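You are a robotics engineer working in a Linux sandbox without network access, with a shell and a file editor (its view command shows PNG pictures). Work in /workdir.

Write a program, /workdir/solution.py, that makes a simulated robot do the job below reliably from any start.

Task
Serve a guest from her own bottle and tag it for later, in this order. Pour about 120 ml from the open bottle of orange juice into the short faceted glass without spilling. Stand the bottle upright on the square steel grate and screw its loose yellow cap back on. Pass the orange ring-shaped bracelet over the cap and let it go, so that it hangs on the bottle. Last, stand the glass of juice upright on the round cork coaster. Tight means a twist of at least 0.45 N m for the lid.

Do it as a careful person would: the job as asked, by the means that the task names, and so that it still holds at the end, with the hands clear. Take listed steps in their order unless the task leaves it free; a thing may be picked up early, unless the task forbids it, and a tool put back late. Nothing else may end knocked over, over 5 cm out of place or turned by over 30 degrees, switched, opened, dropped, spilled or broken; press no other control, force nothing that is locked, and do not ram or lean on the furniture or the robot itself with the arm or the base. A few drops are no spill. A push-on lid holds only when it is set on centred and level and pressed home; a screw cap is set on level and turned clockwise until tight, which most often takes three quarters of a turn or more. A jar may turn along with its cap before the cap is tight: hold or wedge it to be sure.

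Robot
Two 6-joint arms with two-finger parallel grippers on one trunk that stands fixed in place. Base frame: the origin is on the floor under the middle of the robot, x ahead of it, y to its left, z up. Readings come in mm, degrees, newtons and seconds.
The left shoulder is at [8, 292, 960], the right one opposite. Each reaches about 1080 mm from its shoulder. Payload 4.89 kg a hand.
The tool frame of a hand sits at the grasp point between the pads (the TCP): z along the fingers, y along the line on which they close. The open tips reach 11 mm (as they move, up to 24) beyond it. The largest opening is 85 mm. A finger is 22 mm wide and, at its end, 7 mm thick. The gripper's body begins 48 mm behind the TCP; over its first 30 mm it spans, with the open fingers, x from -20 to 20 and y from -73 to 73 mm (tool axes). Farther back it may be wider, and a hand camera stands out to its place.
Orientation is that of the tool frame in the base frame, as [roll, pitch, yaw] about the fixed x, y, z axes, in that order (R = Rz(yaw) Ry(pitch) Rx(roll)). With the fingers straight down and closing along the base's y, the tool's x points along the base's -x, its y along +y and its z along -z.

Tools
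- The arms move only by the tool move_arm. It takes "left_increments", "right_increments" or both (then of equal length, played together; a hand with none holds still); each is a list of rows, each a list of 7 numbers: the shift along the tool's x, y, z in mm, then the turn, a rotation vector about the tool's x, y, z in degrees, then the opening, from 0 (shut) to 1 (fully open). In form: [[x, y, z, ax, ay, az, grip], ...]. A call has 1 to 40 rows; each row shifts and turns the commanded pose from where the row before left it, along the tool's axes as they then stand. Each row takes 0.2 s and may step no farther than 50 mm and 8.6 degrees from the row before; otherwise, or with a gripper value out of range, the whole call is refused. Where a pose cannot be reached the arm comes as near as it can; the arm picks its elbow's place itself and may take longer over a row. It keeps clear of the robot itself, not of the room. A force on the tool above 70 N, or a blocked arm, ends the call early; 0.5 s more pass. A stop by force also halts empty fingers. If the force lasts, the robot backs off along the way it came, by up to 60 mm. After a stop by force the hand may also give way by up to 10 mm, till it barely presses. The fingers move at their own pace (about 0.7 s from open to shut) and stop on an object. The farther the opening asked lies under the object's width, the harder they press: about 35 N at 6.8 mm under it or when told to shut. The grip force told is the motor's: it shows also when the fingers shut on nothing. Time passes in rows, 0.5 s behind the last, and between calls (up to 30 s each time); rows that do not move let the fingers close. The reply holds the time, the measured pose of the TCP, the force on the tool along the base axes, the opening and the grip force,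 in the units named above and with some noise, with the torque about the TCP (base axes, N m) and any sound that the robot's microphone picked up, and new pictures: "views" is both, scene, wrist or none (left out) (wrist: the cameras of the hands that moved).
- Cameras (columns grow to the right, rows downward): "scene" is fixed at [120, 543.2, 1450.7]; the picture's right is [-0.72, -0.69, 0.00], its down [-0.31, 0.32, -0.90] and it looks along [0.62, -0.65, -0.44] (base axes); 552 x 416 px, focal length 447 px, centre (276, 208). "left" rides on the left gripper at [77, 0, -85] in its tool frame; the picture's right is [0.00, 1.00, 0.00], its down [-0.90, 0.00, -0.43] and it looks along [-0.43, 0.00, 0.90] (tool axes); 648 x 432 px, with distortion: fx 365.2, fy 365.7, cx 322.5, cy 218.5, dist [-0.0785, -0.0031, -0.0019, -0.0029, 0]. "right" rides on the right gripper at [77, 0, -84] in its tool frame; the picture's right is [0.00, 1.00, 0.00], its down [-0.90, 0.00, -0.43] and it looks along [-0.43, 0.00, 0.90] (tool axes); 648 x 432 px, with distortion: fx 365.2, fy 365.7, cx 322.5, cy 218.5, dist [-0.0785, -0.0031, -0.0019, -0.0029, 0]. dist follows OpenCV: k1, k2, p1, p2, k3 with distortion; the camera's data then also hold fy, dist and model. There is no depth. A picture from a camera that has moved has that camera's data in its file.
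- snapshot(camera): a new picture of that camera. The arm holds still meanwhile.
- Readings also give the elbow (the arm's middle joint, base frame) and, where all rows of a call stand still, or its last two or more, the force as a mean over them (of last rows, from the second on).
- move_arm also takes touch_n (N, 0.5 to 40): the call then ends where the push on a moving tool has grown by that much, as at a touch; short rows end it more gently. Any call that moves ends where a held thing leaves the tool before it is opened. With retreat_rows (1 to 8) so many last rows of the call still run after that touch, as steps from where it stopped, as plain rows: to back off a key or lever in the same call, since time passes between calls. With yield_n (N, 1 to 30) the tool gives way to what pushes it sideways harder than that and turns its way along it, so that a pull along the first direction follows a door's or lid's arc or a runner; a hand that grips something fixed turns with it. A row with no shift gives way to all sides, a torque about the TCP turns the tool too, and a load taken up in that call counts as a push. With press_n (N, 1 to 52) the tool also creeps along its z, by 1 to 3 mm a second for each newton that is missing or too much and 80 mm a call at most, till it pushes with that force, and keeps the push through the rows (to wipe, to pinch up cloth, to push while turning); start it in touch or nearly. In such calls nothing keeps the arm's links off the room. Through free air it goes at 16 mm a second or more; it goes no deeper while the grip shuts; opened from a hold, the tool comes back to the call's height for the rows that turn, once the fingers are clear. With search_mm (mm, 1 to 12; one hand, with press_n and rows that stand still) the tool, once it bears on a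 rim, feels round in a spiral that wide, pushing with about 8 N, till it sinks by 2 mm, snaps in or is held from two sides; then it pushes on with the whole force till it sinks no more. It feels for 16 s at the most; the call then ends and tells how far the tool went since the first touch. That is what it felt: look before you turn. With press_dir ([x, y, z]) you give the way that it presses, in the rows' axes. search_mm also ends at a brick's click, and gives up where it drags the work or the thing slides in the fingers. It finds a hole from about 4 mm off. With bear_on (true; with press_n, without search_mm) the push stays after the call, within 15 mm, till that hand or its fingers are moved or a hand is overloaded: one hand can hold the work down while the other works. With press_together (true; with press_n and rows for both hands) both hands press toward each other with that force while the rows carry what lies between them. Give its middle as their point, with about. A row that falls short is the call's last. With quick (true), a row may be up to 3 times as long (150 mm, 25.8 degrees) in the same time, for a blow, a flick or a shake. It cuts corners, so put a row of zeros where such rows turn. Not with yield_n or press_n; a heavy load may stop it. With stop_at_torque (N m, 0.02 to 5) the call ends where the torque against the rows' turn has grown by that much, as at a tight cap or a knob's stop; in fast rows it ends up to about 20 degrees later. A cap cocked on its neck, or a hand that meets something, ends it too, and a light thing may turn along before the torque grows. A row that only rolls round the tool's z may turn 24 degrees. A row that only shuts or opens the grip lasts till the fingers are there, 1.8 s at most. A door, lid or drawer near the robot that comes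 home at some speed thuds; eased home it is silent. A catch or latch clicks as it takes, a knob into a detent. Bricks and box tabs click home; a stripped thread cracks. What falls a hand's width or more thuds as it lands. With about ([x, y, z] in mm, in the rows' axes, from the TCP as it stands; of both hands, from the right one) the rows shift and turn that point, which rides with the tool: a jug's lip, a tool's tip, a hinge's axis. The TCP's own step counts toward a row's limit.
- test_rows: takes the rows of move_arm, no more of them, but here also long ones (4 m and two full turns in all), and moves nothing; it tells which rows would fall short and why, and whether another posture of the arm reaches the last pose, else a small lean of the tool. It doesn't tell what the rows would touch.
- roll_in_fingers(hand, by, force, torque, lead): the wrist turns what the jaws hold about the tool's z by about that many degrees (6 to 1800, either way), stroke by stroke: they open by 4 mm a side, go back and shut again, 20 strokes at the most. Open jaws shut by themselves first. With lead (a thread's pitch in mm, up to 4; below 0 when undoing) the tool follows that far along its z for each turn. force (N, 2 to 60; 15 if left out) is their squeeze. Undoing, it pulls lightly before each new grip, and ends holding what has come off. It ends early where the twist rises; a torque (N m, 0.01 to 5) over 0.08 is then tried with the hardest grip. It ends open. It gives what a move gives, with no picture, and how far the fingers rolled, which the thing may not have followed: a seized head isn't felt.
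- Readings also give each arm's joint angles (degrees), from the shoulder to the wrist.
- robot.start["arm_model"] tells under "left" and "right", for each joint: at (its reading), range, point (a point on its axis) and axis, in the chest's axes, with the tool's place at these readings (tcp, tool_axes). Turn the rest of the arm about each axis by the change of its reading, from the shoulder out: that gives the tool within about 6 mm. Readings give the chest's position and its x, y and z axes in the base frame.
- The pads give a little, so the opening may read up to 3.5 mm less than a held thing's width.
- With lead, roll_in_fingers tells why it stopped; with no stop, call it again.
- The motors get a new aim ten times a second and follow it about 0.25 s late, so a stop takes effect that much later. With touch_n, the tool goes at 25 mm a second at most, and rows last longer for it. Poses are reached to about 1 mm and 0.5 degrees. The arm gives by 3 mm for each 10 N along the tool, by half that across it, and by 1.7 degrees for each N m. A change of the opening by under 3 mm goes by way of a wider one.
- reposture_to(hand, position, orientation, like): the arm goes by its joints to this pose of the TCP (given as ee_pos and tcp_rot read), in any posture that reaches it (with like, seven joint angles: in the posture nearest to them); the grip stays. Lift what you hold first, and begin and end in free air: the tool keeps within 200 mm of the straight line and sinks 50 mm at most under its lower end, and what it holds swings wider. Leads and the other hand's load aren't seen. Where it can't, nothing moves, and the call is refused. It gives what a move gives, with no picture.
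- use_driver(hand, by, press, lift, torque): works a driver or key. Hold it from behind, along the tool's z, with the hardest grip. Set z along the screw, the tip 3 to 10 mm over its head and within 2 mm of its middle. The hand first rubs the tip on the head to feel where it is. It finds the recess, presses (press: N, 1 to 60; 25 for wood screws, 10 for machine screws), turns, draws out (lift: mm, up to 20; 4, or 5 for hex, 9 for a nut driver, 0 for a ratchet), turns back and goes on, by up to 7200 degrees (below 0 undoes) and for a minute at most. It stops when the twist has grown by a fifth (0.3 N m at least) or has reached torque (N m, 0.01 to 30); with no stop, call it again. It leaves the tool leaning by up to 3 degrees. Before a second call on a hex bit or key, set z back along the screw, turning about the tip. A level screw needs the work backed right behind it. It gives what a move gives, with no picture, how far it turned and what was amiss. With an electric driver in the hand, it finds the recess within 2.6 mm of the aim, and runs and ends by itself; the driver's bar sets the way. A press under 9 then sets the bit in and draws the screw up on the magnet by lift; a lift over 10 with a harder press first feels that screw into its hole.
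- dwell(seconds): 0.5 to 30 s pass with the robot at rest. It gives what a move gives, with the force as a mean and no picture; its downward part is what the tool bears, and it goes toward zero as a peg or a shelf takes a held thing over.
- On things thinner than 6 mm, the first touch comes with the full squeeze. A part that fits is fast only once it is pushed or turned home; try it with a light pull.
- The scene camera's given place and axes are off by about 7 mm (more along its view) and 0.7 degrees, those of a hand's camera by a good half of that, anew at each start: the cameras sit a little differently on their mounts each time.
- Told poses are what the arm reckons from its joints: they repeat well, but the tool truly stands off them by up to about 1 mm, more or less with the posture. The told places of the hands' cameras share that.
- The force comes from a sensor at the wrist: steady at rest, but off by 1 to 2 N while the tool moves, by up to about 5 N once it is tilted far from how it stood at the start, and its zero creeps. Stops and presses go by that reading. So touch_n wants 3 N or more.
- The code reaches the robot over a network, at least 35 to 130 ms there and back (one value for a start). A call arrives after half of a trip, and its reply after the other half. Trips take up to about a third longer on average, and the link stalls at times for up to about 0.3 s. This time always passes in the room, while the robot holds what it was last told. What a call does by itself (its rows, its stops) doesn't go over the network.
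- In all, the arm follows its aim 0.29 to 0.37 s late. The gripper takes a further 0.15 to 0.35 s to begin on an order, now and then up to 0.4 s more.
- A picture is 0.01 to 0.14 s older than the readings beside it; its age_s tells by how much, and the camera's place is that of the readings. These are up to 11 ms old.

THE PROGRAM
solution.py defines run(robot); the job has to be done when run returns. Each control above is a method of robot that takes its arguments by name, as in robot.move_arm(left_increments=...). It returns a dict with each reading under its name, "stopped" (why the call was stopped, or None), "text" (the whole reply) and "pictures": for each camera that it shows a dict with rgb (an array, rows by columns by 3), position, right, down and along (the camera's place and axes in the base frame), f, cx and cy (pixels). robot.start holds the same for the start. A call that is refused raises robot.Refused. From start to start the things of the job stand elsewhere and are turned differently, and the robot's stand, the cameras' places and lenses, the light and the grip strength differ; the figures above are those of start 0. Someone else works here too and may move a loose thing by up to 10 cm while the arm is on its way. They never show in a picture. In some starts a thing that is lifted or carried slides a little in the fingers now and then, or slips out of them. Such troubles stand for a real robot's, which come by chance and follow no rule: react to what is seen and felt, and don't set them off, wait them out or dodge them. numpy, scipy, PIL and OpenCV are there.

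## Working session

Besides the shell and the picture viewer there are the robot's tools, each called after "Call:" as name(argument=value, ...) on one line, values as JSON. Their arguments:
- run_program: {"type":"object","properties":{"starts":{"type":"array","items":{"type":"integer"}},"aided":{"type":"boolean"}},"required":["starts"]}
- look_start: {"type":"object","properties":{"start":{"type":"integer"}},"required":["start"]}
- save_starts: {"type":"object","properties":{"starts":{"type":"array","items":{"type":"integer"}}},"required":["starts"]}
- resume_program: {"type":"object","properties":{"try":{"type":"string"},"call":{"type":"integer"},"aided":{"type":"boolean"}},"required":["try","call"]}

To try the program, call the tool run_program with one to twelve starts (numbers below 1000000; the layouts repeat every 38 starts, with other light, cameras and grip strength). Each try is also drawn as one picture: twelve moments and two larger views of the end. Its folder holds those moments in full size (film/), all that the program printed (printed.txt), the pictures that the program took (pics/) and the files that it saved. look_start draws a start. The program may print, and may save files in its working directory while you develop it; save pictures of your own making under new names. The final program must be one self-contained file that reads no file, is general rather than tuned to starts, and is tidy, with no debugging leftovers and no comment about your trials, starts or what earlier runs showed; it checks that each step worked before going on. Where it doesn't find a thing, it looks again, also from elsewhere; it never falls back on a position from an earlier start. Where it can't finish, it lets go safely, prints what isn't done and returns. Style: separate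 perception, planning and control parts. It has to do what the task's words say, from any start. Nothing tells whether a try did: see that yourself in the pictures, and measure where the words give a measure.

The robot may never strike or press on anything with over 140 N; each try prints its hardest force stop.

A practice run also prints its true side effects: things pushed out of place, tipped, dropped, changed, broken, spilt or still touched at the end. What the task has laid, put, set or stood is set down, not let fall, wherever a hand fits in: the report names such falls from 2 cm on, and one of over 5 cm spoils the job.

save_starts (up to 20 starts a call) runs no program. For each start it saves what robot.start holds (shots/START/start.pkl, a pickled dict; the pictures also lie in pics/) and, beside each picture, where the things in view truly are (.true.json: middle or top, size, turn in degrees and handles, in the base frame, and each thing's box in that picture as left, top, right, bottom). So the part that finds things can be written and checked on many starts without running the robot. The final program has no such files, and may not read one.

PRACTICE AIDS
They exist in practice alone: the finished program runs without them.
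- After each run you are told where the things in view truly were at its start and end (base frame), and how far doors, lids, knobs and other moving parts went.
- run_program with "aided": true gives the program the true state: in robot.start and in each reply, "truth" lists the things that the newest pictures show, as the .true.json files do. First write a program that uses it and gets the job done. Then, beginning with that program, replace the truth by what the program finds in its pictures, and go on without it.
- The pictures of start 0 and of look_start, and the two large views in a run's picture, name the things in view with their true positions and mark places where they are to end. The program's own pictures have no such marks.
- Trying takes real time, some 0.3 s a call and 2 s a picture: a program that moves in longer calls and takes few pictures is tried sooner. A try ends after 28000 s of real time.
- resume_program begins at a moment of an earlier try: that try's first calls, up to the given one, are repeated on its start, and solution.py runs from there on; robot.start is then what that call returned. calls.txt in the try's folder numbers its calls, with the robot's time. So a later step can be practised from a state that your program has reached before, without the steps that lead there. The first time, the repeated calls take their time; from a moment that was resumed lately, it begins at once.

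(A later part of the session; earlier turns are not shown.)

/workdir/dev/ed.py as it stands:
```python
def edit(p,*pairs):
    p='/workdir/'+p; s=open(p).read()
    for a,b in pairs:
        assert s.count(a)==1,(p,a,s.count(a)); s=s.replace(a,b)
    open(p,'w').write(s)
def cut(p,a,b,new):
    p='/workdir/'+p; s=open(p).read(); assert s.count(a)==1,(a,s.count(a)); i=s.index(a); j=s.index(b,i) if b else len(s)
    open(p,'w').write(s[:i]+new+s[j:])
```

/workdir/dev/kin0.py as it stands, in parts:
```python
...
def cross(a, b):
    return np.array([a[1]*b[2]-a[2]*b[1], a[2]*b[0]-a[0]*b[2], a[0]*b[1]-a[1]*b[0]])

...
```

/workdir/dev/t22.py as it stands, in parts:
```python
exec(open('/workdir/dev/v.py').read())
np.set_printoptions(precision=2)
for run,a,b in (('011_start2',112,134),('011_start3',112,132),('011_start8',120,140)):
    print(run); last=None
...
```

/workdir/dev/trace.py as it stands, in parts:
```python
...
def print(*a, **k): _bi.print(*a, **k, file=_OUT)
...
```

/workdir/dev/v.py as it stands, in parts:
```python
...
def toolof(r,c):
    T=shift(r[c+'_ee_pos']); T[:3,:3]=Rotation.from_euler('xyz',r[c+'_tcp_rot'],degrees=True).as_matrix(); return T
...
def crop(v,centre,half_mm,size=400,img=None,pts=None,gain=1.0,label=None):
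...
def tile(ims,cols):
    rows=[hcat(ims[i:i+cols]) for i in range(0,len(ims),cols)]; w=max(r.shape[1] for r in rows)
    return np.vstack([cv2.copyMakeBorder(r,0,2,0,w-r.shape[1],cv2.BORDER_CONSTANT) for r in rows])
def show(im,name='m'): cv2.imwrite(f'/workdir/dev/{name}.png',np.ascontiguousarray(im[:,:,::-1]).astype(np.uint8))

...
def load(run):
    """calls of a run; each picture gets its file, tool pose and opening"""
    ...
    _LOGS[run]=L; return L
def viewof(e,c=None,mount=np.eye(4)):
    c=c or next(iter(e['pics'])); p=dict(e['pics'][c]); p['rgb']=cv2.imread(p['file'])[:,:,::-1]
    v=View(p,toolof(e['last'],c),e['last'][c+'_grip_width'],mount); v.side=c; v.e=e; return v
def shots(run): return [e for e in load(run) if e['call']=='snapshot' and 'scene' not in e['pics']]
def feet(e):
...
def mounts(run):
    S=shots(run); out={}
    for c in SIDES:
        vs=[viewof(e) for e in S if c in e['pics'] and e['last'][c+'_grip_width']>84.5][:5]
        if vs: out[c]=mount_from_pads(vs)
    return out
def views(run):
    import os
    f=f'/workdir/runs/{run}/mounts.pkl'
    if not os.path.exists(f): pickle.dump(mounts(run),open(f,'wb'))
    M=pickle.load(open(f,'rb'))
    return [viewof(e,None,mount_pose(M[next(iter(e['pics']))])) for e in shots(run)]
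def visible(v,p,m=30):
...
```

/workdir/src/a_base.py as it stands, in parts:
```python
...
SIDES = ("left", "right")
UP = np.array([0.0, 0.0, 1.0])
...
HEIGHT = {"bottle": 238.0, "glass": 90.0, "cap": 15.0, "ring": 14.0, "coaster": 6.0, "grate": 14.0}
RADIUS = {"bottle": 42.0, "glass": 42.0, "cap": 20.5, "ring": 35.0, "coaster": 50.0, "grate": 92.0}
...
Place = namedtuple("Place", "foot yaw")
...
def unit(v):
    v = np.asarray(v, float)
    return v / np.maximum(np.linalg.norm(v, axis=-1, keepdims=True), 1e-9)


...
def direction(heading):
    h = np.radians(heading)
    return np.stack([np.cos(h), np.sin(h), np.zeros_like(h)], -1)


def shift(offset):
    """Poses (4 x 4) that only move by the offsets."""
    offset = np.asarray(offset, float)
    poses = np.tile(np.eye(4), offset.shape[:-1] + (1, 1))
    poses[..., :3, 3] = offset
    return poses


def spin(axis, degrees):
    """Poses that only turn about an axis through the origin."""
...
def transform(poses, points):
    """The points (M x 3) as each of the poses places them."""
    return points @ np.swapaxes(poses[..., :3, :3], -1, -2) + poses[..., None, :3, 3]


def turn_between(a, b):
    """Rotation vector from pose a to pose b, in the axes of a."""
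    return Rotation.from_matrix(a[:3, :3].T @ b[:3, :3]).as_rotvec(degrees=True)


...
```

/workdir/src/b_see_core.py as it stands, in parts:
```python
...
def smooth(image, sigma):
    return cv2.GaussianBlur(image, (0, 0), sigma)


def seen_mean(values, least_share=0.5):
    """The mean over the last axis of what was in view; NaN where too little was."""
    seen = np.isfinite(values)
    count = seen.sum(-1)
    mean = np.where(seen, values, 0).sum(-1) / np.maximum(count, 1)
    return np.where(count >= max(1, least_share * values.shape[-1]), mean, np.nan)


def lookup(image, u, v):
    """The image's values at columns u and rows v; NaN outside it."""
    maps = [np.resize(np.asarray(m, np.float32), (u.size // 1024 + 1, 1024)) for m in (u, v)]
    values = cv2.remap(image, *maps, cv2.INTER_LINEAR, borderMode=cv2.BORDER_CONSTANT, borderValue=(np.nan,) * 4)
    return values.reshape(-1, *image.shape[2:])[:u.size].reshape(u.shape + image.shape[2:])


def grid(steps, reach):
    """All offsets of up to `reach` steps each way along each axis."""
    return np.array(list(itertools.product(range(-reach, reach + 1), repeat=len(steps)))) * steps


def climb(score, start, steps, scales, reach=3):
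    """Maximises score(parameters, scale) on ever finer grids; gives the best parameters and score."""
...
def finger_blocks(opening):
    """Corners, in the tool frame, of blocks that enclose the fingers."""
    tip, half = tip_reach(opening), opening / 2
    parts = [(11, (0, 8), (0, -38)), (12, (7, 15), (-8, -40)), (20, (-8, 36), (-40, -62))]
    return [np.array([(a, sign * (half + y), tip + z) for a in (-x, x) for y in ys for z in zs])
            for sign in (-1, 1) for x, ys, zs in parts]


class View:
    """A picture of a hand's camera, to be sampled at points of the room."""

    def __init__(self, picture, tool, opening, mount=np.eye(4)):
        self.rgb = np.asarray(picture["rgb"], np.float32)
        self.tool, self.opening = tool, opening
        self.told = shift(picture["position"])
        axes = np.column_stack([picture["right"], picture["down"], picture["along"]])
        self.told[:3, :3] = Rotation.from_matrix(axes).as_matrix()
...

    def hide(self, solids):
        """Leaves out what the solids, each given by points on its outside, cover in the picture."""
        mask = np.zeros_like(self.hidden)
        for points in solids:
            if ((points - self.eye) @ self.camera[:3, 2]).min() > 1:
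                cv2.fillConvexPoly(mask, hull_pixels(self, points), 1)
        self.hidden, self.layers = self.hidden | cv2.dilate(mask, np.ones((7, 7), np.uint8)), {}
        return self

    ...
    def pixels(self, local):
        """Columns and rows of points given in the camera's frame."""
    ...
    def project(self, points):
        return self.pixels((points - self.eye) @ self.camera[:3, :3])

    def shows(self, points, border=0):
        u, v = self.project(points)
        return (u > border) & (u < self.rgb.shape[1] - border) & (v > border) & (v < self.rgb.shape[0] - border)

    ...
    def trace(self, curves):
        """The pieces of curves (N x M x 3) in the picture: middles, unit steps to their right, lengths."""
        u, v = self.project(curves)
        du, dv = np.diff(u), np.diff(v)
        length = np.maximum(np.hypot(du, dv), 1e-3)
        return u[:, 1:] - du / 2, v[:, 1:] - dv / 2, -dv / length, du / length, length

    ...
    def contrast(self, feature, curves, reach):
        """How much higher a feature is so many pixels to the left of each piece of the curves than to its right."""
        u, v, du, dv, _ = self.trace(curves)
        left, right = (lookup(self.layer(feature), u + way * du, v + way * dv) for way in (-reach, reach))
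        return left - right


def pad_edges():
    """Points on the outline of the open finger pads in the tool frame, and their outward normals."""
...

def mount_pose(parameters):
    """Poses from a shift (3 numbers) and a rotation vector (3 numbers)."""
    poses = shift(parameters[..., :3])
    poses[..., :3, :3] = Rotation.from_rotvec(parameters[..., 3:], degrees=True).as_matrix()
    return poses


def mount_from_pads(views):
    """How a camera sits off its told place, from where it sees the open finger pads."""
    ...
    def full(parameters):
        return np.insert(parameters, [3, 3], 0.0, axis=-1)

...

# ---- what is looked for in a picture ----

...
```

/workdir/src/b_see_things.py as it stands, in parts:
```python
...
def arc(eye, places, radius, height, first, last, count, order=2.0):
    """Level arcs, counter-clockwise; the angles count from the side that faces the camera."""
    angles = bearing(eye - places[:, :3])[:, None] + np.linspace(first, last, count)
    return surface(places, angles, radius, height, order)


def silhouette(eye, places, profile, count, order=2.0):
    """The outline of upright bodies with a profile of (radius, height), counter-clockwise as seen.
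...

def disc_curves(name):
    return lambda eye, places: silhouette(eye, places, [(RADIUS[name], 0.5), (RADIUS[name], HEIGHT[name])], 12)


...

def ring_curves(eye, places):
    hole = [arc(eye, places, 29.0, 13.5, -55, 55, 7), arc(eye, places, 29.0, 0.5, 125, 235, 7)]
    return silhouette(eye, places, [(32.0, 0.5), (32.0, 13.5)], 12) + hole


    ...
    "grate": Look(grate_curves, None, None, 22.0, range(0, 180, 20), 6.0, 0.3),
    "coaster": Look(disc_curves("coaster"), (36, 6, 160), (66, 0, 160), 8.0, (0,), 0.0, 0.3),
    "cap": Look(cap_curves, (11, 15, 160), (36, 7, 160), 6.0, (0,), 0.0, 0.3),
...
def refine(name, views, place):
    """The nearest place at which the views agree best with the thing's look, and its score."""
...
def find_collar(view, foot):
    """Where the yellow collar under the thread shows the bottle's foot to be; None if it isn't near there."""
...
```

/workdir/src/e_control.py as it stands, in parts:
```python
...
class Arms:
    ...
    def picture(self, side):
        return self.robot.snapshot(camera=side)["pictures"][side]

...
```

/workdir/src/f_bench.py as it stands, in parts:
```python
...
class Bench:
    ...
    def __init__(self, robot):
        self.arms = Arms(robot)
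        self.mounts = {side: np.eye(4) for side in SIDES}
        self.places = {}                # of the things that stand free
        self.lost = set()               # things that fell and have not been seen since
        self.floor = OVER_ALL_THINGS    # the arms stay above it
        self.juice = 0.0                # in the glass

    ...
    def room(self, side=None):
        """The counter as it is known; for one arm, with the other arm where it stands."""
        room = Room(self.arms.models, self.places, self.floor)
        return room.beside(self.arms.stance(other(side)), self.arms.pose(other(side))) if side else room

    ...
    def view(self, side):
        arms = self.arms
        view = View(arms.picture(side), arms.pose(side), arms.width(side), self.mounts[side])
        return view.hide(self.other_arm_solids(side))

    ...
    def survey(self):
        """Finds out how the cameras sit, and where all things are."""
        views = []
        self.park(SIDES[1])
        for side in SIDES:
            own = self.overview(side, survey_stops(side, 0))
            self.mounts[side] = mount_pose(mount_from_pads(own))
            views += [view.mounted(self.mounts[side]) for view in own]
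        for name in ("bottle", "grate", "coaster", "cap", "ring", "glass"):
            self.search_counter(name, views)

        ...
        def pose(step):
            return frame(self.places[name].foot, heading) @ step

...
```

```bash
cd /workdir && cat > dev/t23.py <<'E'
exec(open('/workdir/dev/v.py').read())
from scipy.optimize import least_squares
# sub-pixel outline points of the cap, then a fit of its profile
def yellow(rgb):
    r,g,b=cv2.split(smooth(rgb,0.5)); return (g-b)/(g+b+20)
def edgepts(v,place,prof):
    parts=silhouette(v.eye,place[None],prof,30); P=[]
    for c in parts:
        u,w,du,dv,L=(a[0] for a in v.trace(c)); s=np.arange(-7,7.01,0.25)
        im=v.rgb.copy(); im[v.hidden>0]=np.nan
        S=lookup(im,u[:,None]+s*du[:,None],w[:,None]+s*dv[:,None])
        for i in range(len(u)):
            if not np.isfinite(S[i]).all() or L[i]<0.8: continue
            a,b=S[i,:6].mean(0),S[i,-6:].mean(0)
            if np.linalg.norm(a-b)<35 or b[2]<a[2]+20: continue
            f=(S[i,:,2]-a[2])/(b[2]-a[2]); k=np.argmax(f>0.5)
            t=s[k-1]+0.25*(0.5-f[k-1])/(f[k]-f[k-1]); P.append((u[i]+t*du[i],w[i]+t*dv[i]))
    return np.array(P)
D=[]
for run in ('009_start0','009_start2','009_start5','010_start2','010_start8','010_start10','011_start2','011_start3','011_start8'):
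    for v in views(run):
        t=v.e['truth'].get('cap')
        if not t or t['tilt']>1.5: continue
        c=np.array(t['centre'],float); d=np.linalg.norm(c-v.eye)
        if d>215 or not v.shows(c,70) or c[2]>1100: continue
        z=900 if c[2]<909 else c[2]-7.5
        pl=np.array([c[0],c[1],z,0]); P=edgepts(v,pl,[(20.5,0),(20.5,13),(19.3,15)])
        if len(P)>25: D.append((run,v,pl,P))
print(len(D))
def dist(v,pl,prof,P):
    pts=np.vstack([r*direction(np.arange(0,360,2.))+z*UP for r,z in prof])+pl[:3]
    u,w=v.project(pts); H=ConvexHull(np.c_[u,w].astype(float)).equations
    return (P@H[:,:2].T+H[:,2]).max(1)
def prof(g): return [(g[0],g[3]),(g[0],g[2]),(g[1],15.0)]
def res(x):
    out=[]
    for i,(run,v,pl,P) in enumerate(D):
        d=x[4+3*i:7+3*i]; out+= [dist(v,pl+np.r_[d,0],prof(x),P),[d[2]*1.0]]
    return np.concatenate(out)
r=least_squares(res,np.r_[20.5,19.3,13,0,np.zeros(3*len(D))],loss='soft_l1',f_scale=0.3,diff_step=None,x_scale=1,jac='3-point' ,max_nfev=15) if 0 else None
import scipy.optimize as so
x=np.r_[20.5,19.3,13,0.01,np.zeros(3*len(D))]
for it in range(6):
    f=res(x); J=np.array([(res(x+0.1*np.eye(len(x))[k])-f)/0.1 for k in range(len(x))]).T
    W=1/np.sqrt(1+(f/0.4)**2); x=x-np.linalg.lstsq(np.vstack([J*W[:,None],0.3*np.eye(len(x))]),np.r_[f*W,np.zeros(len(x))],rcond=None)[0]
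print(x[:4],np.median(np.abs(res(x))))
for i,(run,v,pl,P) in enumerate(D):
    d=x[4+3*i:7+3*i]; e=unit((v.eye-pl[:3])*[1,1,0]); print(run,v.e['n'],len(P),'z',pl[2],'to eye %.1f side %.1f dz %.1f'%(d@e,d@np.cross(UP,e),d[2]),'rms %.2f'%np.median(np.abs(dist(v,pl+np.r_[d,0],prof(x),P))))
E
timeout 500 python dev/t23.py
```

```text
15
[20.02 19.07 13.56  0.48] 0.13627101156620824
010_start2 114 33 z 900.0 to eye 1.5 side -0.8 dz 0.0 rms 0.13
010_start2 116 65 z 900.0 to eye 1.5 side -0.7 dz 0.3 rms 0.12
010_start2 120 44 z 929.5 to eye 1.7 side -0.8 dz 1.6 rms 0.16
010_start10 116 33 z 900.0 to eye 0.3 side 0.5 dz -0.5 rms 0.17
010_start10 119 65 z 900.0 to eye 0.4 side 0.5 dz -1.4 rms 0.23
010_start10 123 49 z 929.5 to eye 0.1 side 0.7 dz -1.8 rms 0.09
011_start2 117 33 z 900.0 to eye 1.7 side -0.4 dz -0.1 rms 0.14
011_start2 119 65 z 900.0 to eye 1.7 side -0.7 dz 0.1 rms 0.13
011_start2 123 42 z 929.5 to eye 1.9 side -0.8 dz 1.7 rms 0.18
011_start3 114 66 z 900.0 to eye 0.9 side 1.0 dz 0.5 rms 0.19
011_start3 117 61 z 900.0 to eye 0.8 side 0.7 dz -0.2 rms 0.11
011_start3 121 40 z 930.5 to eye 0.5 side 0.4 dz -0.5 rms 0.06
011_start8 123 33 z 900.0 to eye 0.7 side -0.6 dz 0.1 rms 0.30
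011_start8 125 65 z 900.0 to eye 0.9 side -0.7 dz 0.5 rms 0.20
011_start8 129 47 z 929.5 to eye -0.4 side -0.9 dz -1.3 rms 0.10
```

```bash
cd /workdir && cat > dev/t24.py <<'E'
exec(open('/workdir/dev/v.py').read())
CAP=[(20.05,0.5),(20.05,7),(20.05,13.5),(19.1,15.0)]
def hull_curve(eye,places):
    return silhouette(eye,places,CAP[:3],16)
def fit(v,foot,use_z=False):
    def score(p,scale):
        pl=np.column_stack([p[:,:2],p[:,2] if use_z else np.full(len(p),foot[2]),np.zeros(len(p))])
        low=arc(v.eye,pl,20.05,0.5,-60,60,17); top=arc(v.eye,pl,19.1,15.0,120,240,17); top2=arc(v.eye,pl,20.05,13.5,120,240,17)
        a=np.abs(v.contrast(warmth,low,0.8+scale)); b=v.contrast(warmth,top,0.8+scale)
        return seen_mean(np.clip(a,0,0.3))+seen_mean(np.clip(b,-0.3,0.3))
    return climb(score,foot[:2+use_z],(1,1,1)[:2+use_z],(0.6,0.2,0.05),6 if not use_z else 4)
ims=[]
for run,ns in (('011_start2',(123,125,128,132)),('011_start3',(121,123,126,130)),('011_start8',(129,131,134,138))):
    V={v.e['n']:v for v in views(run)}; L=load(run)
    hold=[e for e in L if e.get('what')=='hold' and e['load'][0]=='cap'][0]; tool=hold['load'][1]
    for n in ns:
        v=V[n]; P=v.tool@np.linalg.inv(tool); foot=P[:3,3]
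        b,s=fit(v,foot); b3,s3=fit(v,foot,True); T=v.e['known']; bf=np.r_[T['bottle']['centre'][:2],914]
        col=find_collar(v,bf) if n!=ns[0] else None
        R=P[:3,:3].T
        print(run,n,'in hand',(R@np.r_[b-foot[:2],0])[:2],'%.2f'%s,' 3d',R@(b3-foot),'%.2f'%s3,'| true',(R@(np.array(T['cap']['centre'])-foot-7.5*UP)), '' if col is None else 'cap-collar %s true %s'%((R@np.r_[b-col[:2],0])[:2],(R@(np.array(T['cap']['centre'])-bf))[:2]))
        pl=np.array([[*b,foot[2],0]])
        ims.append(crop(v,foot+7*UP,34,330,pts=np.concatenate([arc(v.eye,pl,20.05,0.5,-60,60,17),arc(v.eye,pl,19.1,15.0,120,240,17)],1),label=n))
show(tile(ims,4))
E
timeout 500 python dev/t24.py
```

```text
011_start2 123 in hand [-0.05  1.07] 0.42  3d [ 0.89  1.34 -1.55] 0.50 | true [ 1.53  0.17 -0.91] 
011_start2 125 in hand [0.08 0.5 ] 0.35  3d [-1.49  0.38  3.01] 0.40 | true [ 1.59 -0.39 -1.11] cap-collar [-1.14  0.76] true [ 0.5  -0.61]
011_start2 128 in hand [-0.64  0.28] 0.26  3d [ 0.9   0.49 -3.05] 0.39 | true [ 1.3   0.22 -0.11] cap-collar [-0.29  0.54] true [ 1.2  -0.36]
011_start2 132 in hand [-1.66  0.55] 0.39  3d [-1.43  0.47 -0.35] 0.40 | true [ 1.08 -0.   -0.5 ] cap-collar [-2.04  0.46] true [ 0.4 -0.4]
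011_start3 121 in hand [ 0.79 -1.15] 0.44  3d [ 2.21 -0.95 -0.75] 0.45 | true [ 1.91 -0.63 -0.  ] 
011_start3 123 in hand [ 1.53 -0.82] 0.43  3d [ 3.91 -0.87 -1.38] 0.50 | true [ 2.16 -0.41  0.13] cap-collar [ 2.32 -0.47] true [2.62 0.85]
011_start3 126 in hand [ 1.19 -1.07] 0.44  3d [ 1.83 -1.08 -0.35] 0.45 | true [ 1.31 -0.81  0.48] cap-collar [ 1.62 -0.21] true [ 3.04 -0.14]
011_start3 130 in hand [ 0.75 -0.82] 0.48  3d [ 2.1  -0.91 -0.81] 0.49 | true [ 1.88 -0.79  0.47] cap-collar [ 0.07 -0.85] true [ 2.38 -2.01]
011_start8 129 in hand [0.84 0.94] 0.39  3d [ 1.84  0.79 -1.6 ] 0.43 | true [ 1.   -0.12  0.4 ] 
011_start8 131 in hand [0.99 1.98] 0.39  3d [ 2.89  1.38 -2.72] 0.53 | true [1.25 0.43 0.61] cap-collar [0.98 0.32] true [-0.29 -0.71]
011_start8 134 in hand [0.49 1.49] 0.40  3d [ 2.09  1.24 -1.85] 0.43 | true [1.36 0.   0.7 ] cap-collar [0.47 1.77] true [1.69 0.71]
011_start8 138 in hand [0.42 1.34] 0.37  3d [ 2.41  1.06 -2.45] 0.47 | true [ 0.66  0.14 -0.2 ] cap-collar [0.58 0.81] true [1. 0.]
```

View /workdir/dev/m.png

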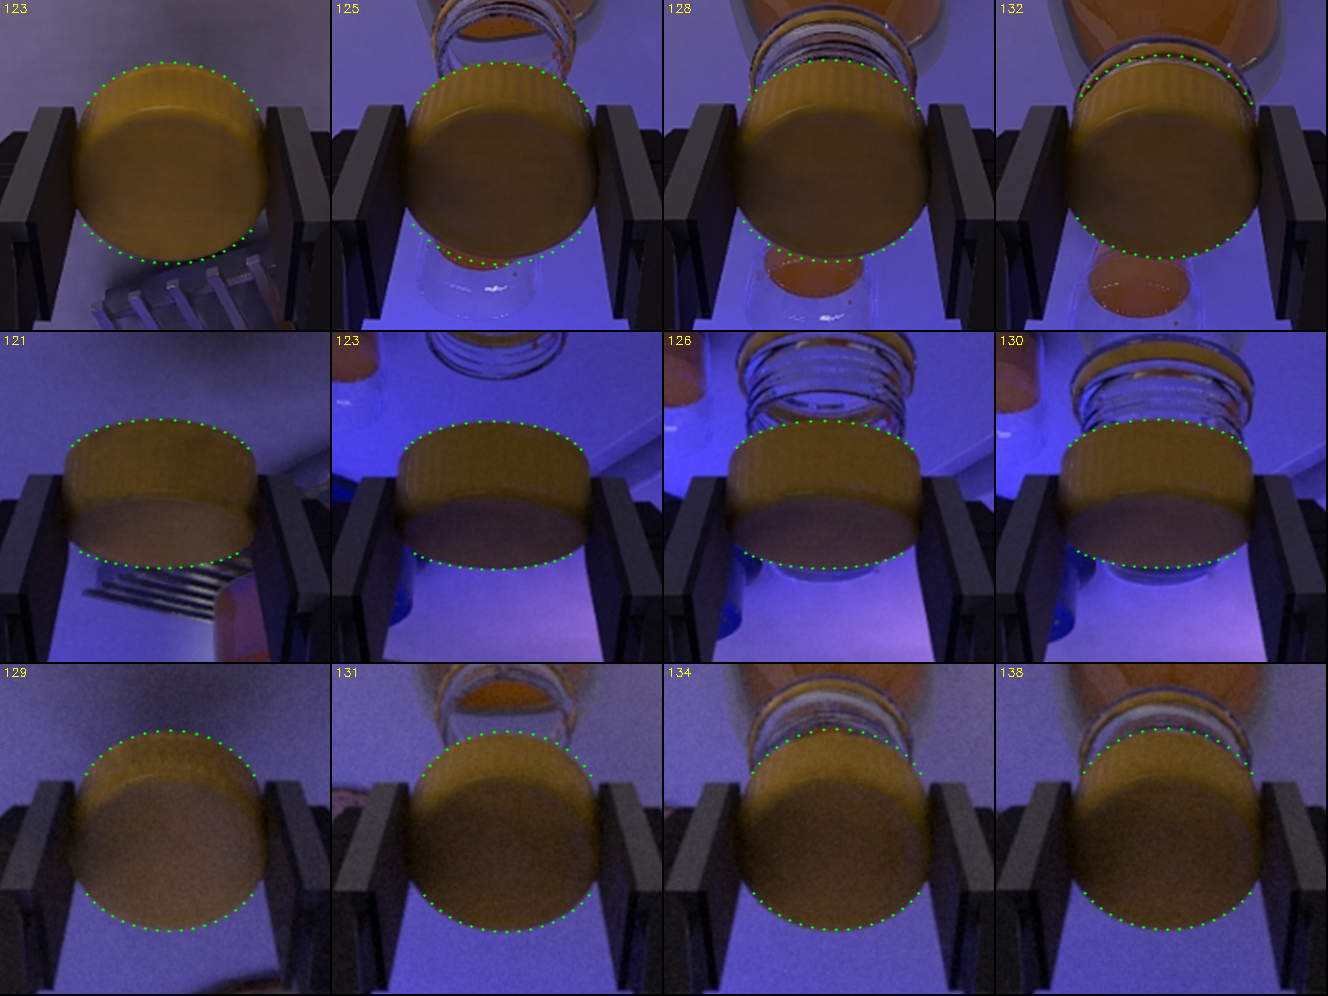

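```bash
cd /workdir && cat > dev/t25.py <<'E'
exec(open('/workdir/dev/v.py').read())
np.set_printoptions(precision=2)
run='011_start8'; L=load(run)
for s in SIDES:
    v=viewof(L[0],s); C=np.linalg.inv(v.tool)@v.told; print(s,C[:3,3],{k:L[0]['pics'][s][k] for k in ('position','right','age_s') if k in L[0]['pics'][s]})
    for v in views(run):
        if v.side==s and 110<v.e['n']<160:
            T=v.told@np.linalg.inv(C); print(v.e['n'],T[:3,3]-v.tool[:3,3],turn_between(v.tool,T),v.e['pics'][s].get('age_s'))
print(v.e['r'].keys(), v.e['r']['text'][:300])
E
python dev/t25.py
```

```text
left [ 77.1   0.1 -84. ] {'position': array([ 279.7,  151.8, 1374.4]), 'right': array([0., 1., 0.]), 'age_s': 0.046}
113 [-1.19  0.94 -0.47] [ 0.06 -0.18 -0.  ] 0.034
155 [-0.34  0.48  0.3 ] [ 0.03 -0.14  0.05] 0.042
right [ 77.5    0.51 -84.1 ] {'position': array([ 266.9, -177.8, 1412.6]), 'right': array([0., 1., 0.]), 'age_s': 0.038}
112 [-1.28  1.17 -0.86] [ 0.01 -0.04  0.09] 0.036
117 [-0.87  0.78 -0.72] [-0.   -0.02  0.07] 0.023
123 [0.4  1.01 0.02] [-0.07 -0.04  0.08] 0.019
125 [-0.02  0.74  0.01] [-0.06  0.    0.02] 0.035
129 [0.02 0.47 0.12] [-0.06 -0.06  0.03] 0.022
131 [-0.09  1.09 -0.06] [-0.02 -0.06  0.02] 0.016
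134 [ 0.15  1.03 -0.15] [-0.07 -0.03  0.03] 0.027
138 [ 0.05  0.78 -0.18] [-0.06 -0.02  0.04] 0.039
141 [ 0.13  0.9  -0.16] [-0.01 -0.05  0.02] 0.02
149 [-1.14  1.1  -1.36] [ 0.05 -0.06  0.09] 0.046
151 [-0.99  1.07 -0.83] [ 0.06 -0.03  0.09] 0.043
dict_keys(['stopped', 'text', 'taken']) taken
```

```bash
cd /workdir && cat > dev/t25.py <<'E'
exec(open('/workdir/dev/v.py').read())
np.set_printoptions(precision=2)
run='011_start8'; L=load(run); s='right'
C0=np.linalg.inv(viewof(L[0],s).tool)@viewof(L[0],s).told
for v in [viewof(L[0],s)]+views(run):
    if v.side==s and (v.e['n']<30 or 110<v.e['n']<160):
        C=np.linalg.inv(v.tool)@v.told; print(v.e['n'],C[:3,3],turn_between(C0,C))
print(repr(v.e['pics'])[:700]); print([float(x) for x in v.e['pics'][v.side]['along']])
E
python dev/t25.py
```

```text
0 [ 77.5    0.51 -84.1 ] [0. 0. 0.]
14 [ 77.05   1.15 -84.07] [-0.    0.02  0.11]
16 [ 77.05   0.95 -83.46] [ 0.04 -0.05  0.07]
18 [ 78.18   0.81 -84.01] [-0.07 -0.03  0.14]
23 [ 76.53  -0.87 -84.79] [-0.11 -0.14  0.04]
26 [ 76.71  -0.72 -84.55] [-0.07 -0.09  0.05]
29 [ 76.62  -1.12 -84.59] [-0.09 -0.03  0.03]
112 [ 76.69  -1.09 -84.13] [-0.04 -0.05  0.08]
117 [ 76.82  -0.57 -84.13] [-0.02 -0.03  0.06]
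123 [ 76.66   1.11 -84.07] [-0.04  0.03  0.1 ]
125 [ 77.09   1.07 -84.11] [0.   0.05 0.04]
129 [ 77.3    0.84 -84.13] [-0.06  0.04  0.05]
131 [ 76.88   1.35 -83.96] [-0.06  0.01  0.03]
134 [ 76.72   1.06 -83.9 ] [-0.03  0.05  0.05]
138 [ 76.93   0.99 -83.9 ] [-0.02  0.04  0.06]
141 [ 76.85   1.06 -83.87] [-0.05  0.    0.02]
149 [ 76.23  -0.88 -84.04] [-0.06 -0.08  0.06]
151 [ 76.7   -0.74 -84.01] [-0.03 -0.09  0.05]
{'left': {'position': array([ 543.3,   25.9, 1287.1]), 'right': array([-0.94, -0.35, -0.  ]), 'down': array([-0.31,  0.85,  0.43]), 'along': array([-0.15,  0.41, -0.9 ]), 'f': 365.2, 'cx': 322.5, 'cy': 218.5, 'fy': 365.7, 'dist': array([-0.08, -0.  , -0.  , -0.  ,  0.  ]), 'model': 'radial', 'age_s': 0.03, 'file': '/workdir/runs/011_start8/pics/360_left.png'}}
[-0.1475, 0.4062, -0.9017]
```

```bash
cd /workdir && cp -r src dev/src_bak_a && cat > dev/e1.py <<'E'
exec(open('/workdir/dev/ed.py').read())
cut('src/b_see_core.py','class View:','    def hide(self','''def told_mount(picture, tool):
    """The told pose of a hand's camera in the frame of its tool."""
    camera = shift(picture["position"])
    axes = np.column_stack([picture["right"], picture["down"], picture["along"]])
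    camera[:3, :3] = Rotation.from_matrix(axes).as_matrix()
    return np.linalg.inv(tool) @ camera


class View:
    """A picture of a hand's camera, to be sampled at points of the room."""

    def __init__(self, picture, tool, opening, mount):
        self.rgb = np.asarray(picture["rgb"], np.float32)
        self.tool, self.opening = tool, opening
        self.focal = float(picture["f"]), float(picture.get("fy", picture["f"]))
        self.centre = float(picture["cx"]), float(picture["cy"])
        self.distortion = [float(k) for k in picture.get("dist", np.zeros(5))]
        self.features, self.layers, self.hidden = {}, {}, np.zeros(self.rgb.shape[:2], np.uint8)
        self.mounted(mount)

    def mounted(self, mount):
        """Places the camera on the tool, and hides the hand's own fingers."""
        self.camera = self.tool @ mount
        self.eye = self.camera[:3, 3]
        return self.hide(transform(self.tool, block) for block in finger_blocks(self.opening))

''')
cut('src/b_see_core.py','def mount_pose(parameters):','# ---- what is looked for','''def mount_from_pads(views, told):
    """How a camera really sits on its tool, from where it sees the open finger pads."""
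    grey = smooth(np.median([view.rgb.mean(2) for view in views], axis=0).astype(np.float32), 0.7)
    points, normals = pad_edges()

    def mounts(errors):
        return told @ shift(errors[..., :3]) @ spin(UP, errors[..., 3])

    def score(errors, scale):
        seen = np.linalg.inv(mounts(errors))
        dark, light = (lookup(grey, *views[0].pixels(transform(seen, points + way * max(scale, 0.3) * normals)))
                       for way in (-1, 1))
        return seen_mean((light - dark) / (light + dark + 10 if scale > 0.5 else 100))

    coarse = np.insert(grid((1.5, 1.5, 2.0), 7), 3, 0.0, axis=1)
    start = coarse[np.nanargmax(score(coarse, 1.5))]
    return mounts(climb(score, start, (1, 1, 1.5, 0.7), (0.6, 0.25, 0.1, 0.04), 2)[0])


''')
edit('src/f_bench.py',('self.mounts = {side: np.eye(4) for side in SIDES}','self.mounts = {side: told_mount(robot.start["pictures"][side], self.arms.pose(side)) for side in SIDES}'),
 ('mount_pose(mount_from_pads(own))','mount_from_pads(own, self.mounts[side])'))
cut('dev/v.py','def viewof(','def shots(','''def viewof(e,c=None,mount=None):
    c=c or next(iter(e['pics'])); p=dict(e['pics'][c]); p['rgb']=cv2.imread(p['file'])[:,:,::-1]; T=toolof(e['last'],c)
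    v=View(p,T,e['last'][c+'_grip_width'],told_mount(p,T) if mount is None else mount); v.side=c; v.e=e; return v
''')
edit('dev/v.py',("if vs: out[c]=mount_from_pads(vs)","if vs: e=load(run)[0]; out[c]=mount_from_pads(vs,told_mount(e['pics'][c],toolof(e['r'],c)))"),
 ("mounts.pkl","mounts2.pkl"),("mount_pose(M[next(iter(e['pics']))])","M[next(iter(e['pics']))]"))
E
python dev/e1.py && python dev/t24.py && timeout 500 python dev/t23.py
```

```text
011_start2 123 in hand [0.54 0.13] 0.46  3d [ 1.3   0.31 -1.2 ] 0.50 | true [ 1.53  0.17 -0.91] 
011_start2 125 in hand [ 0.88 -0.22] 0.34  3d [ 2.17  0.01 -2.86] 0.45 | true [ 1.59 -0.39 -1.11] cap-collar [-1.32  0.56] true [ 0.5  -0.61]
011_start2 128 in hand [ 0.53 -0.29] 0.28  3d [ 2.06  0.02 -2.81] 0.40 | true [ 1.3   0.22 -0.11] cap-collar [-0.29  0.38] true [ 1.2  -0.36]
011_start2 132 in hand [-0.72  0.21] 0.40  3d [-0.86  0.26  0.25] 0.40 | true [ 1.08 -0.   -0.5 ] cap-collar [-1.9   0.41] true [ 0.4 -0.4]
011_start3 121 in hand [1.83 0.08] 0.44  3d [ 2.99  0.13 -0.65] 0.45 | true [ 1.91 -0.63 -0.  ] 
011_start3 123 in hand [ 1.57 -0.14] 0.40  3d [ 4.31 -0.09 -1.63] 0.50 | true [ 2.16 -0.41  0.13] cap-collar [ 2.23 -0.59] true [2.62 0.85]
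011_start3 126 in hand [ 1.29 -0.1 ] 0.43  3d [ 2.45 -0.03 -0.61] 0.45 | true [ 1.31 -0.81  0.48] cap-collar [ 1.38 -0.26] true [ 3.04 -0.14]
011_start3 130 in hand [1.55 0.14] 0.48  3d [ 2.69  0.1  -0.66] 0.50 | true [ 1.88 -0.79  0.47] cap-collar [ 0.19 -0.95] true [ 2.38 -2.01]
011_start8 129 in hand [0.86 0.01] 0.39  3d [ 1.9   0.01 -1.6 ] 0.42 | true [ 1.   -0.12  0.4 ] 
011_start8 131 in hand [0.78 0.35] 0.38  3d [ 2.46  0.11 -2.48] 0.53 | true [1.25 0.43 0.61] cap-collar [ 1.15 -0.07] true [-0.29 -0.71]
011_start8 134 in hand [0.21 0.14] 0.41  3d [ 1.66  0.11 -1.65] 0.43 | true [1.36 0.   0.7 ] cap-collar [0.58 1.45] true [1.69 0.71]
011_start8 138 in hand [0.39 0.39] 0.39  3d [ 2.2   0.07 -2.2 ] 0.47 | true [ 0.66  0.14 -0.2 ] cap-collar [0.65 0.74] true [1. 0.]
15
[20.18 18.96 13.12  0.4 ] 0.15374739025800466
010_start2 114 33 z 900.0 to eye 1.0 side 0.3 dz -0.0 rms 0.15
010_start2 116 65 z 900.0 to eye 0.9 side -0.1 dz 0.3 rms 0.12
010_start2 120 45 z 929.5 to eye 0.9 side -0.1 dz 1.5 rms 0.13
010_start10 116 33 z 900.0 to eye -0.3 side 0.0 dz -1.3 rms 0.21
010_start10 119 66 z 900.0 to eye -0.3 side 0.1 dz -1.5 rms 0.20
010_start10 123 49 z 929.5 to eye -0.9 side 0.3 dz -1.9 rms 0.12
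011_start2 117 33 z 900.0 to eye 1.0 side -0.1 dz -0.0 rms 0.18
011_start2 119 66 z 900.0 to eye 0.9 side 0.1 dz 0.4 rms 0.14
011_start2 123 41 z 929.5 to eye 0.1 side 0.2 dz -0.3 rms 0.32
011_start3 114 64 z 900.0 to eye 0.2 side -1.1 dz 0.5 rms 0.14
011_start3 117 59 z 900.0 to eye -0.3 side -0.6 dz -0.5 rms 0.12
011_start3 121 41 z 930.5 to eye -0.9 side -0.6 dz -0.7 rms 0.10
011_start8 123 33 z 900.0 to eye 0.9 side 0.2 dz 0.0 rms 0.21
011_start8 125 64 z 900.0 to eye 0.4 side 0.1 dz 0.1 rms 0.14
011_start8 129 47 z 929.5 to eye -0.9 side -0.1 dz -1.6 rms 0.13
```

```bash
cd /workdir && cat > dev/e2.py <<'E'
exec(open('/workdir/dev/ed.py').read())
cut('src/b_see_things.py','def disc_curves(name):','def ring_curves','''def coaster_curves(eye, places):
    return silhouette(eye, places, [(RADIUS["coaster"], 0.5), (RADIUS["coaster"], HEIGHT["coaster"])], 12)


def cap_curves(eye, places):
    side = silhouette(eye, places, [(20.1, 0.4), (20.1, 13.3)], 16)[0]
    return [side, arc(eye, places, 19.1, 15.0, 110, 250, 15), arc(eye, places, 19.6, 14.4, -60, 60, 9)]


''')
edit('src/b_see_things.py',('disc_curves("coaster")','coaster_curves'))
E
python dev/e2.py; cat > dev/t26.py <<'E'
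exec(open('/workdir/dev/v.py').read())
ims=[]
for run in ('009_start0','009_start2','009_start5','010_start2','010_start8','010_start10','011_start2','011_start3','011_start8'):
    k=0
    for v in views(run):
        t=v.e['truth'].get('cap')
        if not t: continue
        c=np.array(t['centre'],float); d=np.linalg.norm(c-v.eye)
        if d>260 or not v.shows(c,50): continue
        k+=1
        if k>11: break
        z=900 if c[2]<909 else c[2]-7.5
        p,s=refine('cap',[v],Place(np.array([c[0]+2,c[1]-2,z]),0)); e=unit((v.eye-c)*[1,1,0]); dd=p.foot-c
        print(run,v.e['n'],'d %.0f z %.0f w %.0f tilt %s | to eye %.1f side %.1f score %.2f'%(d,z,v.opening,t['tilt'],dd@e,dd@np.cross(UP,e),s))
E
python dev/t26.py
```

```text
010_start2 114 d 197 z 900 w 65 tilt 0 | to eye 1.3 side 0.3 score 0.71
010_start2 116 d 162 z 900 w 65 tilt 0 | to eye 1.1 side 0.1 score 0.70
010_start2 120 d 132 z 930 w 40 tilt 0 | to eye 0.5 side -0.4 score 0.53
010_start2 122 d 132 z 1266 w 40 tilt 1 | to eye -0.5 side -0.4 score 0.56
010_start10 116 d 190 z 900 w 65 tilt 0 | to eye 0.3 side 0.2 score 0.71
010_start10 119 d 153 z 900 w 65 tilt 0 | to eye 0.7 side -0.1 score 0.66
010_start10 123 d 125 z 930 w 40 tilt 0 | to eye 0.8 side 0.1 score 0.49
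011_start2 117 d 199 z 900 w 65 tilt 0 | to eye 1.3 side 0.0 score 0.72
011_start2 119 d 163 z 900 w 65 tilt 0 | to eye 1.1 side 0.2 score 0.70
011_start2 123 d 132 z 930 w 40 tilt 0 | to eye 0.0 side -0.5 score 0.51
011_start2 125 d 133 z 1180 w 40 tilt 0 | to eye 0.7 side -1.0 score 0.49
011_start2 128 d 132 z 1154 w 40 tilt 0 | to eye 1.2 side -0.1 score 0.50
011_start2 132 d 132 z 1138 w 40 tilt 0 | to eye 1.2 side -0.2 score 0.53
011_start2 135 d 198 z 1138 w 65 tilt 0 | to eye 1.6 side -0.3 score 0.66
011_start2 145 d 167 z 1138 w 65 tilt 0 | to eye 1.9 side 0.9 score 0.64
011_start2 158 d 165 z 1138 w 65 tilt 0 | to eye 1.6 side 0.6 score 0.65
011_start2 171 d 164 z 1138 w 65 tilt 0 | to eye 1.9 side 0.4 score 0.65
011_start2 228 d 170 z 1136 w 65 tilt 0 | to eye 1.5 side 0.1 score 0.68
011_start3 114 d 175 z 900 w 65 tilt 0 | to eye -0.9 side -1.5 score 0.63
011_start3 117 d 146 z 900 w 65 tilt 0 | to eye -0.3 side -0.5 score 0.62
011_start3 121 d 128 z 930 w 40 tilt 0 | to eye -0.3 side -1.3 score 0.52
011_start3 123 d 128 z 1182 w 40 tilt 0 | to eye -0.3 side -0.6 score 0.51
011_start3 126 d 127 z 1154 w 40 tilt 1 | to eye 0.0 side -0.0 score 0.52
011_start3 130 d 128 z 1148 w 40 tilt 0 | to eye 0.1 side -1.1 score 0.55
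011_start3 133 d 179 z 1140 w 66 tilt 22 | to eye 5.7 side -1.8 score 0.60
011_start3 147 d 158 z 1140 w 65 tilt 21 | to eye 1.9 side -1.4 score 0.46
011_start3 160 d 158 z 1142 w 65 tilt 29 | to eye 2.2 side 2.9 score 0.45
011_start8 123 d 199 z 900 w 65 tilt 0 | to eye 1.0 side 0.8 score 0.65
011_start8 125 d 164 z 900 w 65 tilt 0 | to eye 0.5 side 0.6 score 0.65
011_start8 129 d 133 z 930 w 40 tilt 0 | to eye -0.5 side 0.8 score 0.45
011_start8 131 d 133 z 1184 w 40 tilt 1 | to eye 0.7 side 0.2 score 0.48
011_start8 134 d 133 z 1156 w 40 tilt 0 | to eye 1.6 side -0.4 score 0.50
011_start8 138 d 133 z 1146 w 40 tilt 0 | to eye 0.0 side -0.1 score 0.53
011_start8 141 d 206 z 1138 w 65 tilt 0 | to eye 1.1 side 0.7 score 0.68
011_start8 155 d 162 z 1138 w 65 tilt 0 | to eye 0.1 side -0.5 score 0.63
011_start8 169 d 164 z 1138 w 65 tilt 0 | to eye 0.4 side 0.2 score 0.59
011_start8 182 d 163 z 1138 w 65 tilt 0 | to eye 0.2 side -0.3 score 0.63
011_start8 195 d 163 z 1138 w 65 tilt 0 | to eye 0.7 side -0.4 score 0.62
```

```bash
cd /workdir && cat dev/cam0.py | head -20; timeout 570 python dev/t6.py 2>&1 | cut -c1-190; python - <<'E'
import pickle
d=pickle.load(open('/workdir/shots/1/start.pkl','rb')); print(d['arm_model']['left']['range'])
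E
```

```text
class View:
    def __init__(s,p):
        s.rgb=np.asarray(p['rgb']); s.C=np.array(p['position'],float)
        R=np.array([p['right'],p['down'],p['along']],float); u,_,vt=np.linalg.svd(R); s.R=u@vt
        s.f=np.array([p['f'],p.get('fy',p['f'])]); s.c=np.array([p['cx'],p['cy']]); s.k=np.array(p.get('dist',[0]*5),float)
    def project(s,P):
        q=(np.asarray(P,float)-s.C)@s.R.T
        x,y=q[...,0]/q[...,2],q[...,1]/q[...,2]; r2=x*x+y*y; k1,k2,p1,p2,k3=s.k
        g=1+r2*(k1+r2*(k2+r2*k3))
        return np.stack([x*g+2*p1*x*y+p2*(r2+2*x*x),y*g+p1*(r2+2*y*y)+2*p2*x*y],-1)*s.f+s.c
    def sample(s,P,img=None):
        uv=s.project(P).astype(np.float32)
        return cv2.remap(s.rgb if img is None else img,uv[...,0],uv[...,1],cv2.INTER_CUBIC)
 0 pour l d0 h-12 c3.7 | h30 s-1 c5.1 relay c2.1 [850.  60. 900.] -> r d0 h-2 c0.6 || cap[ 744 -116] l d0 h-30 c0.5 ring r d75 h25 c1.0 r d90 h30 c0.4 glass l d16 h-50 c0.1 0.8s
 1 pour NONE relay c8.4 [730.  60. 900.] -> r d0 h11 c0.2 || cap[716 -64] l d0 h-60 c8.1 ring r d45 h30 c4.1 r d48 h10 c2.0 glass l d16 h-30 c0.0 0.5s
 2 pour r d0 h-11 c0.1 | h10 s1 c1.5 || cap[ 700 -280] l d0 h-30 c0.5 ring r d90 h50 c0.9 r d90 h30 c0.1 glass r d16 h50 c0.7 0.4s
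 3 pour r d0 h41 c0.1 | h0 s1 c1.5 || cap[686 -52] r d0 h30 c0.5 ring l d75 h-50 c2.1 r d75 h40 c0.6 glass l d16 h-15 c0.0 0.5s
 4 pour NONE relay c2.9 [910. 120. 900.] -> r d0 h18 c0.0 || cap[ 796 -160] l d0 h-30 c2.2 ring r d75 h90 c2.8 r d75 h15 c0.5 glass l d16 h-20 c0.0 0.6s
 5 pour r d0 h-17 c0.1 | h10 s1 c1.4 || cap[ 802 -180] r d0 h30 c0.5 ring r d90 h20 c0.6 r d48 h15 c2.1 glass r d16 h25 c0.2 0.4s
 6 pour l d0 h-50 c1.2 | h30 s-1 c2.5 || cap[600 -22] r d0 h30 c0.5 ring l d75 h-40 c1.0 r d60 h35 c1.1 glass l d16 h-10 c0.1 0.4s
 7 pour NONE relay c7.1 [940. 150. 900.] -> r d0 h-15 c2.0 || cap[776  18] r d0 h30 c0.5 ring r d60 h80 c2.2 r d60 h30 c1.1 glass l d16 h-40 c0.2 1.1s
 8 pour r d0 h17 c0.0 | h10 s1 c1.4 || cap[700  48] l d0 h-30 c0.5 ring r d90 h35 c0.5 r d90 h40 c0.0 glass l d16 h-45 c0.2 0.6s
 9 pour r d0 h33 c1.8 | h30 s1 c3.2 || cap[718 -54] r d0 h30 c0.5 ring r d75 h75 c1.6 r d75 h25 c0.5 glass l d16 h-55 c0.4 0.4s
10 pour l d0 h-33 c0.0 | h20 s-1 c1.4 || cap[ 501 -100] r d0 h30 c1.9 ring l d75 h-50 c1.1 r d75 h25 c0.6 glass l d16 h-10 c0.0 0.5s
11 pour l d0 h-60 c0.6 | h30 s-1 c1.9 || cap[600  16] r d0 h60 c0.5 ring r d90 h20 c0.3 l d90 h-60 c0.0 glass l d16 h-10 c0.2 0.5s
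12 pour l d0 h-39 c0.1 | h10 s-1 c1.4 || cap[784 -60] r d0 h60 c0.5 ring r d60 h25 c2.0 r d75 h10 c0.8 glass l d16 h-5 c0.0 0.4s
13 pour l d0 h-21 c0.2 | h20 s-1 c1.5 || cap[600  19] r d0 h60 c0.5 ring l d75 h-35 c1.0 l d75 h-55 c0.5 glass l d16 h-5 c1.3 0.4s
14 pour l d0 h-75 c1.0 | h30 s-1 c2.3 || cap[ 628 -110] l d0 h-30 c0.5 ring r d75 h30 c1.1 r d75 h10 c0.5 glass l d16 h-45 c0.4 0.4s
15 pour r d0 h9 c0.0 | h10 s1 c1.4 || cap[600 -52] r d0 h60 c0.5 ring l d90 h-40 c0.9 r d75 h-5 c0.9 glass l d16 h-25 c0.1 0.6s
16 pour r d0 h18 c0.0 | h30 s1 c1.3 || cap[ 578 -100] l d0 h-30 c1.9 ring r d75 h30 c1.1 r d75 h-5 c0.5 glass l d16 h-50 c0.2 0.5s
17 pour NONE relay c2.7 [880.   0. 900.] -> l d0 h28 c1.0 || cap[742  36] r d0 h30 c0.5 ring l d75 h-155 c1.9 r d90 h55 c0.1 glass l d16 h-35 c0.1 1.9s
18 pour l d0 h-13 c0.2 | h0 s-1 c2.3 || cap[ 704 -104] r d0 h30 c2.1 ring l d75 h-40 c1.9 l d48 h-55 c2.0 glass r d16 h20 c1.3 0.3s
19 pour l d0 h-14 c1.4 | h10 s-1 c2.7 || cap[812 132] r d0 h60 c0.5 ring l d75 h-130 c1.4 r d38 h30 c3.7 glass l d16 h-15 c0.2 0.3s
20 pour l d0 h-45 c0.1 | h10 s-1 c1.7 || cap[750 -94] l d0 h-30 c0.5 ring r d90 h25 c0.8 r d48 h-10 c2.1 glass l d28 h-35 c6.5 0.4s
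21 pour r d0 h10 c0.1 | h0 s1 c1.4 || cap[ 566 -100] r d0 h30 c0.5 ring l d75 h-45 c1.0 r d75 h0 c0.5 glass l d28 h25 c6.6 0.6s
22 pour r d0 h10 c0.1 | h0 s1 c1.5 || cap[ 700 -225] l d0 h-60 c0.5 ring r d75 h165 c1.5 r d90 h0 c0.0 glass r d12 h15 c3.1 0.4s
23 pour r d0 h-12 c6.0 | h30 s1 c7.3 relay c5.9 [ 850. -150.  900.] || cap[ 694 -114] r d0 h30 c0.5 ring l d75 h60 c1.5 r d75 h5 c0.6 glass r d16 h25 c0.1 1.5s
24 pour r d0 h43 c0.3 | h30 s1 c1.6 || cap[600 -89] l d0 h-30 c0.5 ring r d90 h30 c0.0 r d90 h10 c0.0 glass l d16 h-25 c0.0 0.5s
25 pour r d0 h18 c0.1 | h10 s1 c1.5 || cap[ 564 -100] l d0 h-30 c0.5 ring r d90 h105 c0.8 r d90 h-30 c0.1 glass l d16 h-20 c0.1 0.6s
26 pour r d0 h21 c0.9 | h10 s1 c2.2 || cap[ 716 -322] l d0 h-60 c0.5 ring r d90 h10 c0.0 r d90 h55 c0.2 glass l d16 h-25 c0.0 0.4s
27 pour r d0 h-6 c0.8 | h30 s1 c2.2 || cap[ 607 -100] l d0 h-30 c0.5 ring r d75 h30 c1.0 r d75 h5 c0.5 glass l d16 h-25 c0.1 0.5s
28 pour l d0 h-22 c0.9 | h30 s-1 c2.3 || cap[594   2] r d0 h60 c0.5 ring l d90 h-40 c0.4 l d90 h-30 c0.1 glass l d16 h-30 c0.4 0.5s
29 pour l d0 h-59 c1.3 | h10 s-1 c3.3 || cap[ 776 -140] r d0 h30 c3.3 ring l d60 h-40 c2.0 r d38 h-30 c4.8 glass l d12 h-10 c2.9 0.3s
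30 pour NONE relay c3.0 [910.  30. 900.] -> r d0 h-37 c0.2 || cap[ 700 -216] l d0 h-30 c0.5 ring r d75 h90 c1.3 r d90 h20 c0.4 glass l d16 h-25 c0.0 0.6s
31 pour l d0 h-21 c0.0 | h30 s-1 c1.3 || cap[724 -62] l d0 h-30 c0.5 ring r d90 h30 c0.0 r d90 h45 c0.1 glass l d16 h-15 c0.1 0.5s
32 pour r d0 h15 c0.1 | h10 s1 c1.4 || cap[ 710 -178] l d0 h-30 c0.5 ring r d75 h120 c2.4 r d75 h-45 c0.7 glass l d16 h0 c0.1 0.4s
33 pour r d0 h18 c0.2 | h0 s1 c1.7 || cap[ 804 -132] r d0 h30 c0.5 ring r d90 h20 c0.0 r d90 h-10 c0.0 glass l d12 h-15 c2.4 0.5s
34 pour r d0 h7 c0.1 | h10 s1 c1.5 || cap[ 648 -132] r d0 h30 c0.5 ring r d75 h70 c1.2 r d75 h50 c0.6 glass l d16 h-55 c0.5 0.4s
35 pour r d0 h11 c0.0 | h30 s1 c1.4 || cap[651 -50] r d0 h60 c0.5 ring r d75 h30 c1.6 r d75 h5 c0.5 glass l d16 h-40 c0.1 0.5s
36 pour r d0 h49 c0.3 | h10 s1 c1.6 || cap[600 -58] r d0 h60 c0.5 ring l d90 h-40 c0.0 r d48 h0 c2.0 glass r d16 h30 c0.0 0.4s
37 pour l d0 h-32 c0.1 | h30 s-1 c1.5 || cap[ 643 -150] r d0 h30 c0.5 ring l d75 h-45 c1.0 r d75 h10 c0.5 glass l d12 h-30 c3.2 0.5s
[[-170.0, 170.0], [-95.0, 112.0], [0.0, 0.0], [2.0, 164.0], [-66.0, 273.0], [-170.0, 170.0], [-175.0, 175.0]]
```

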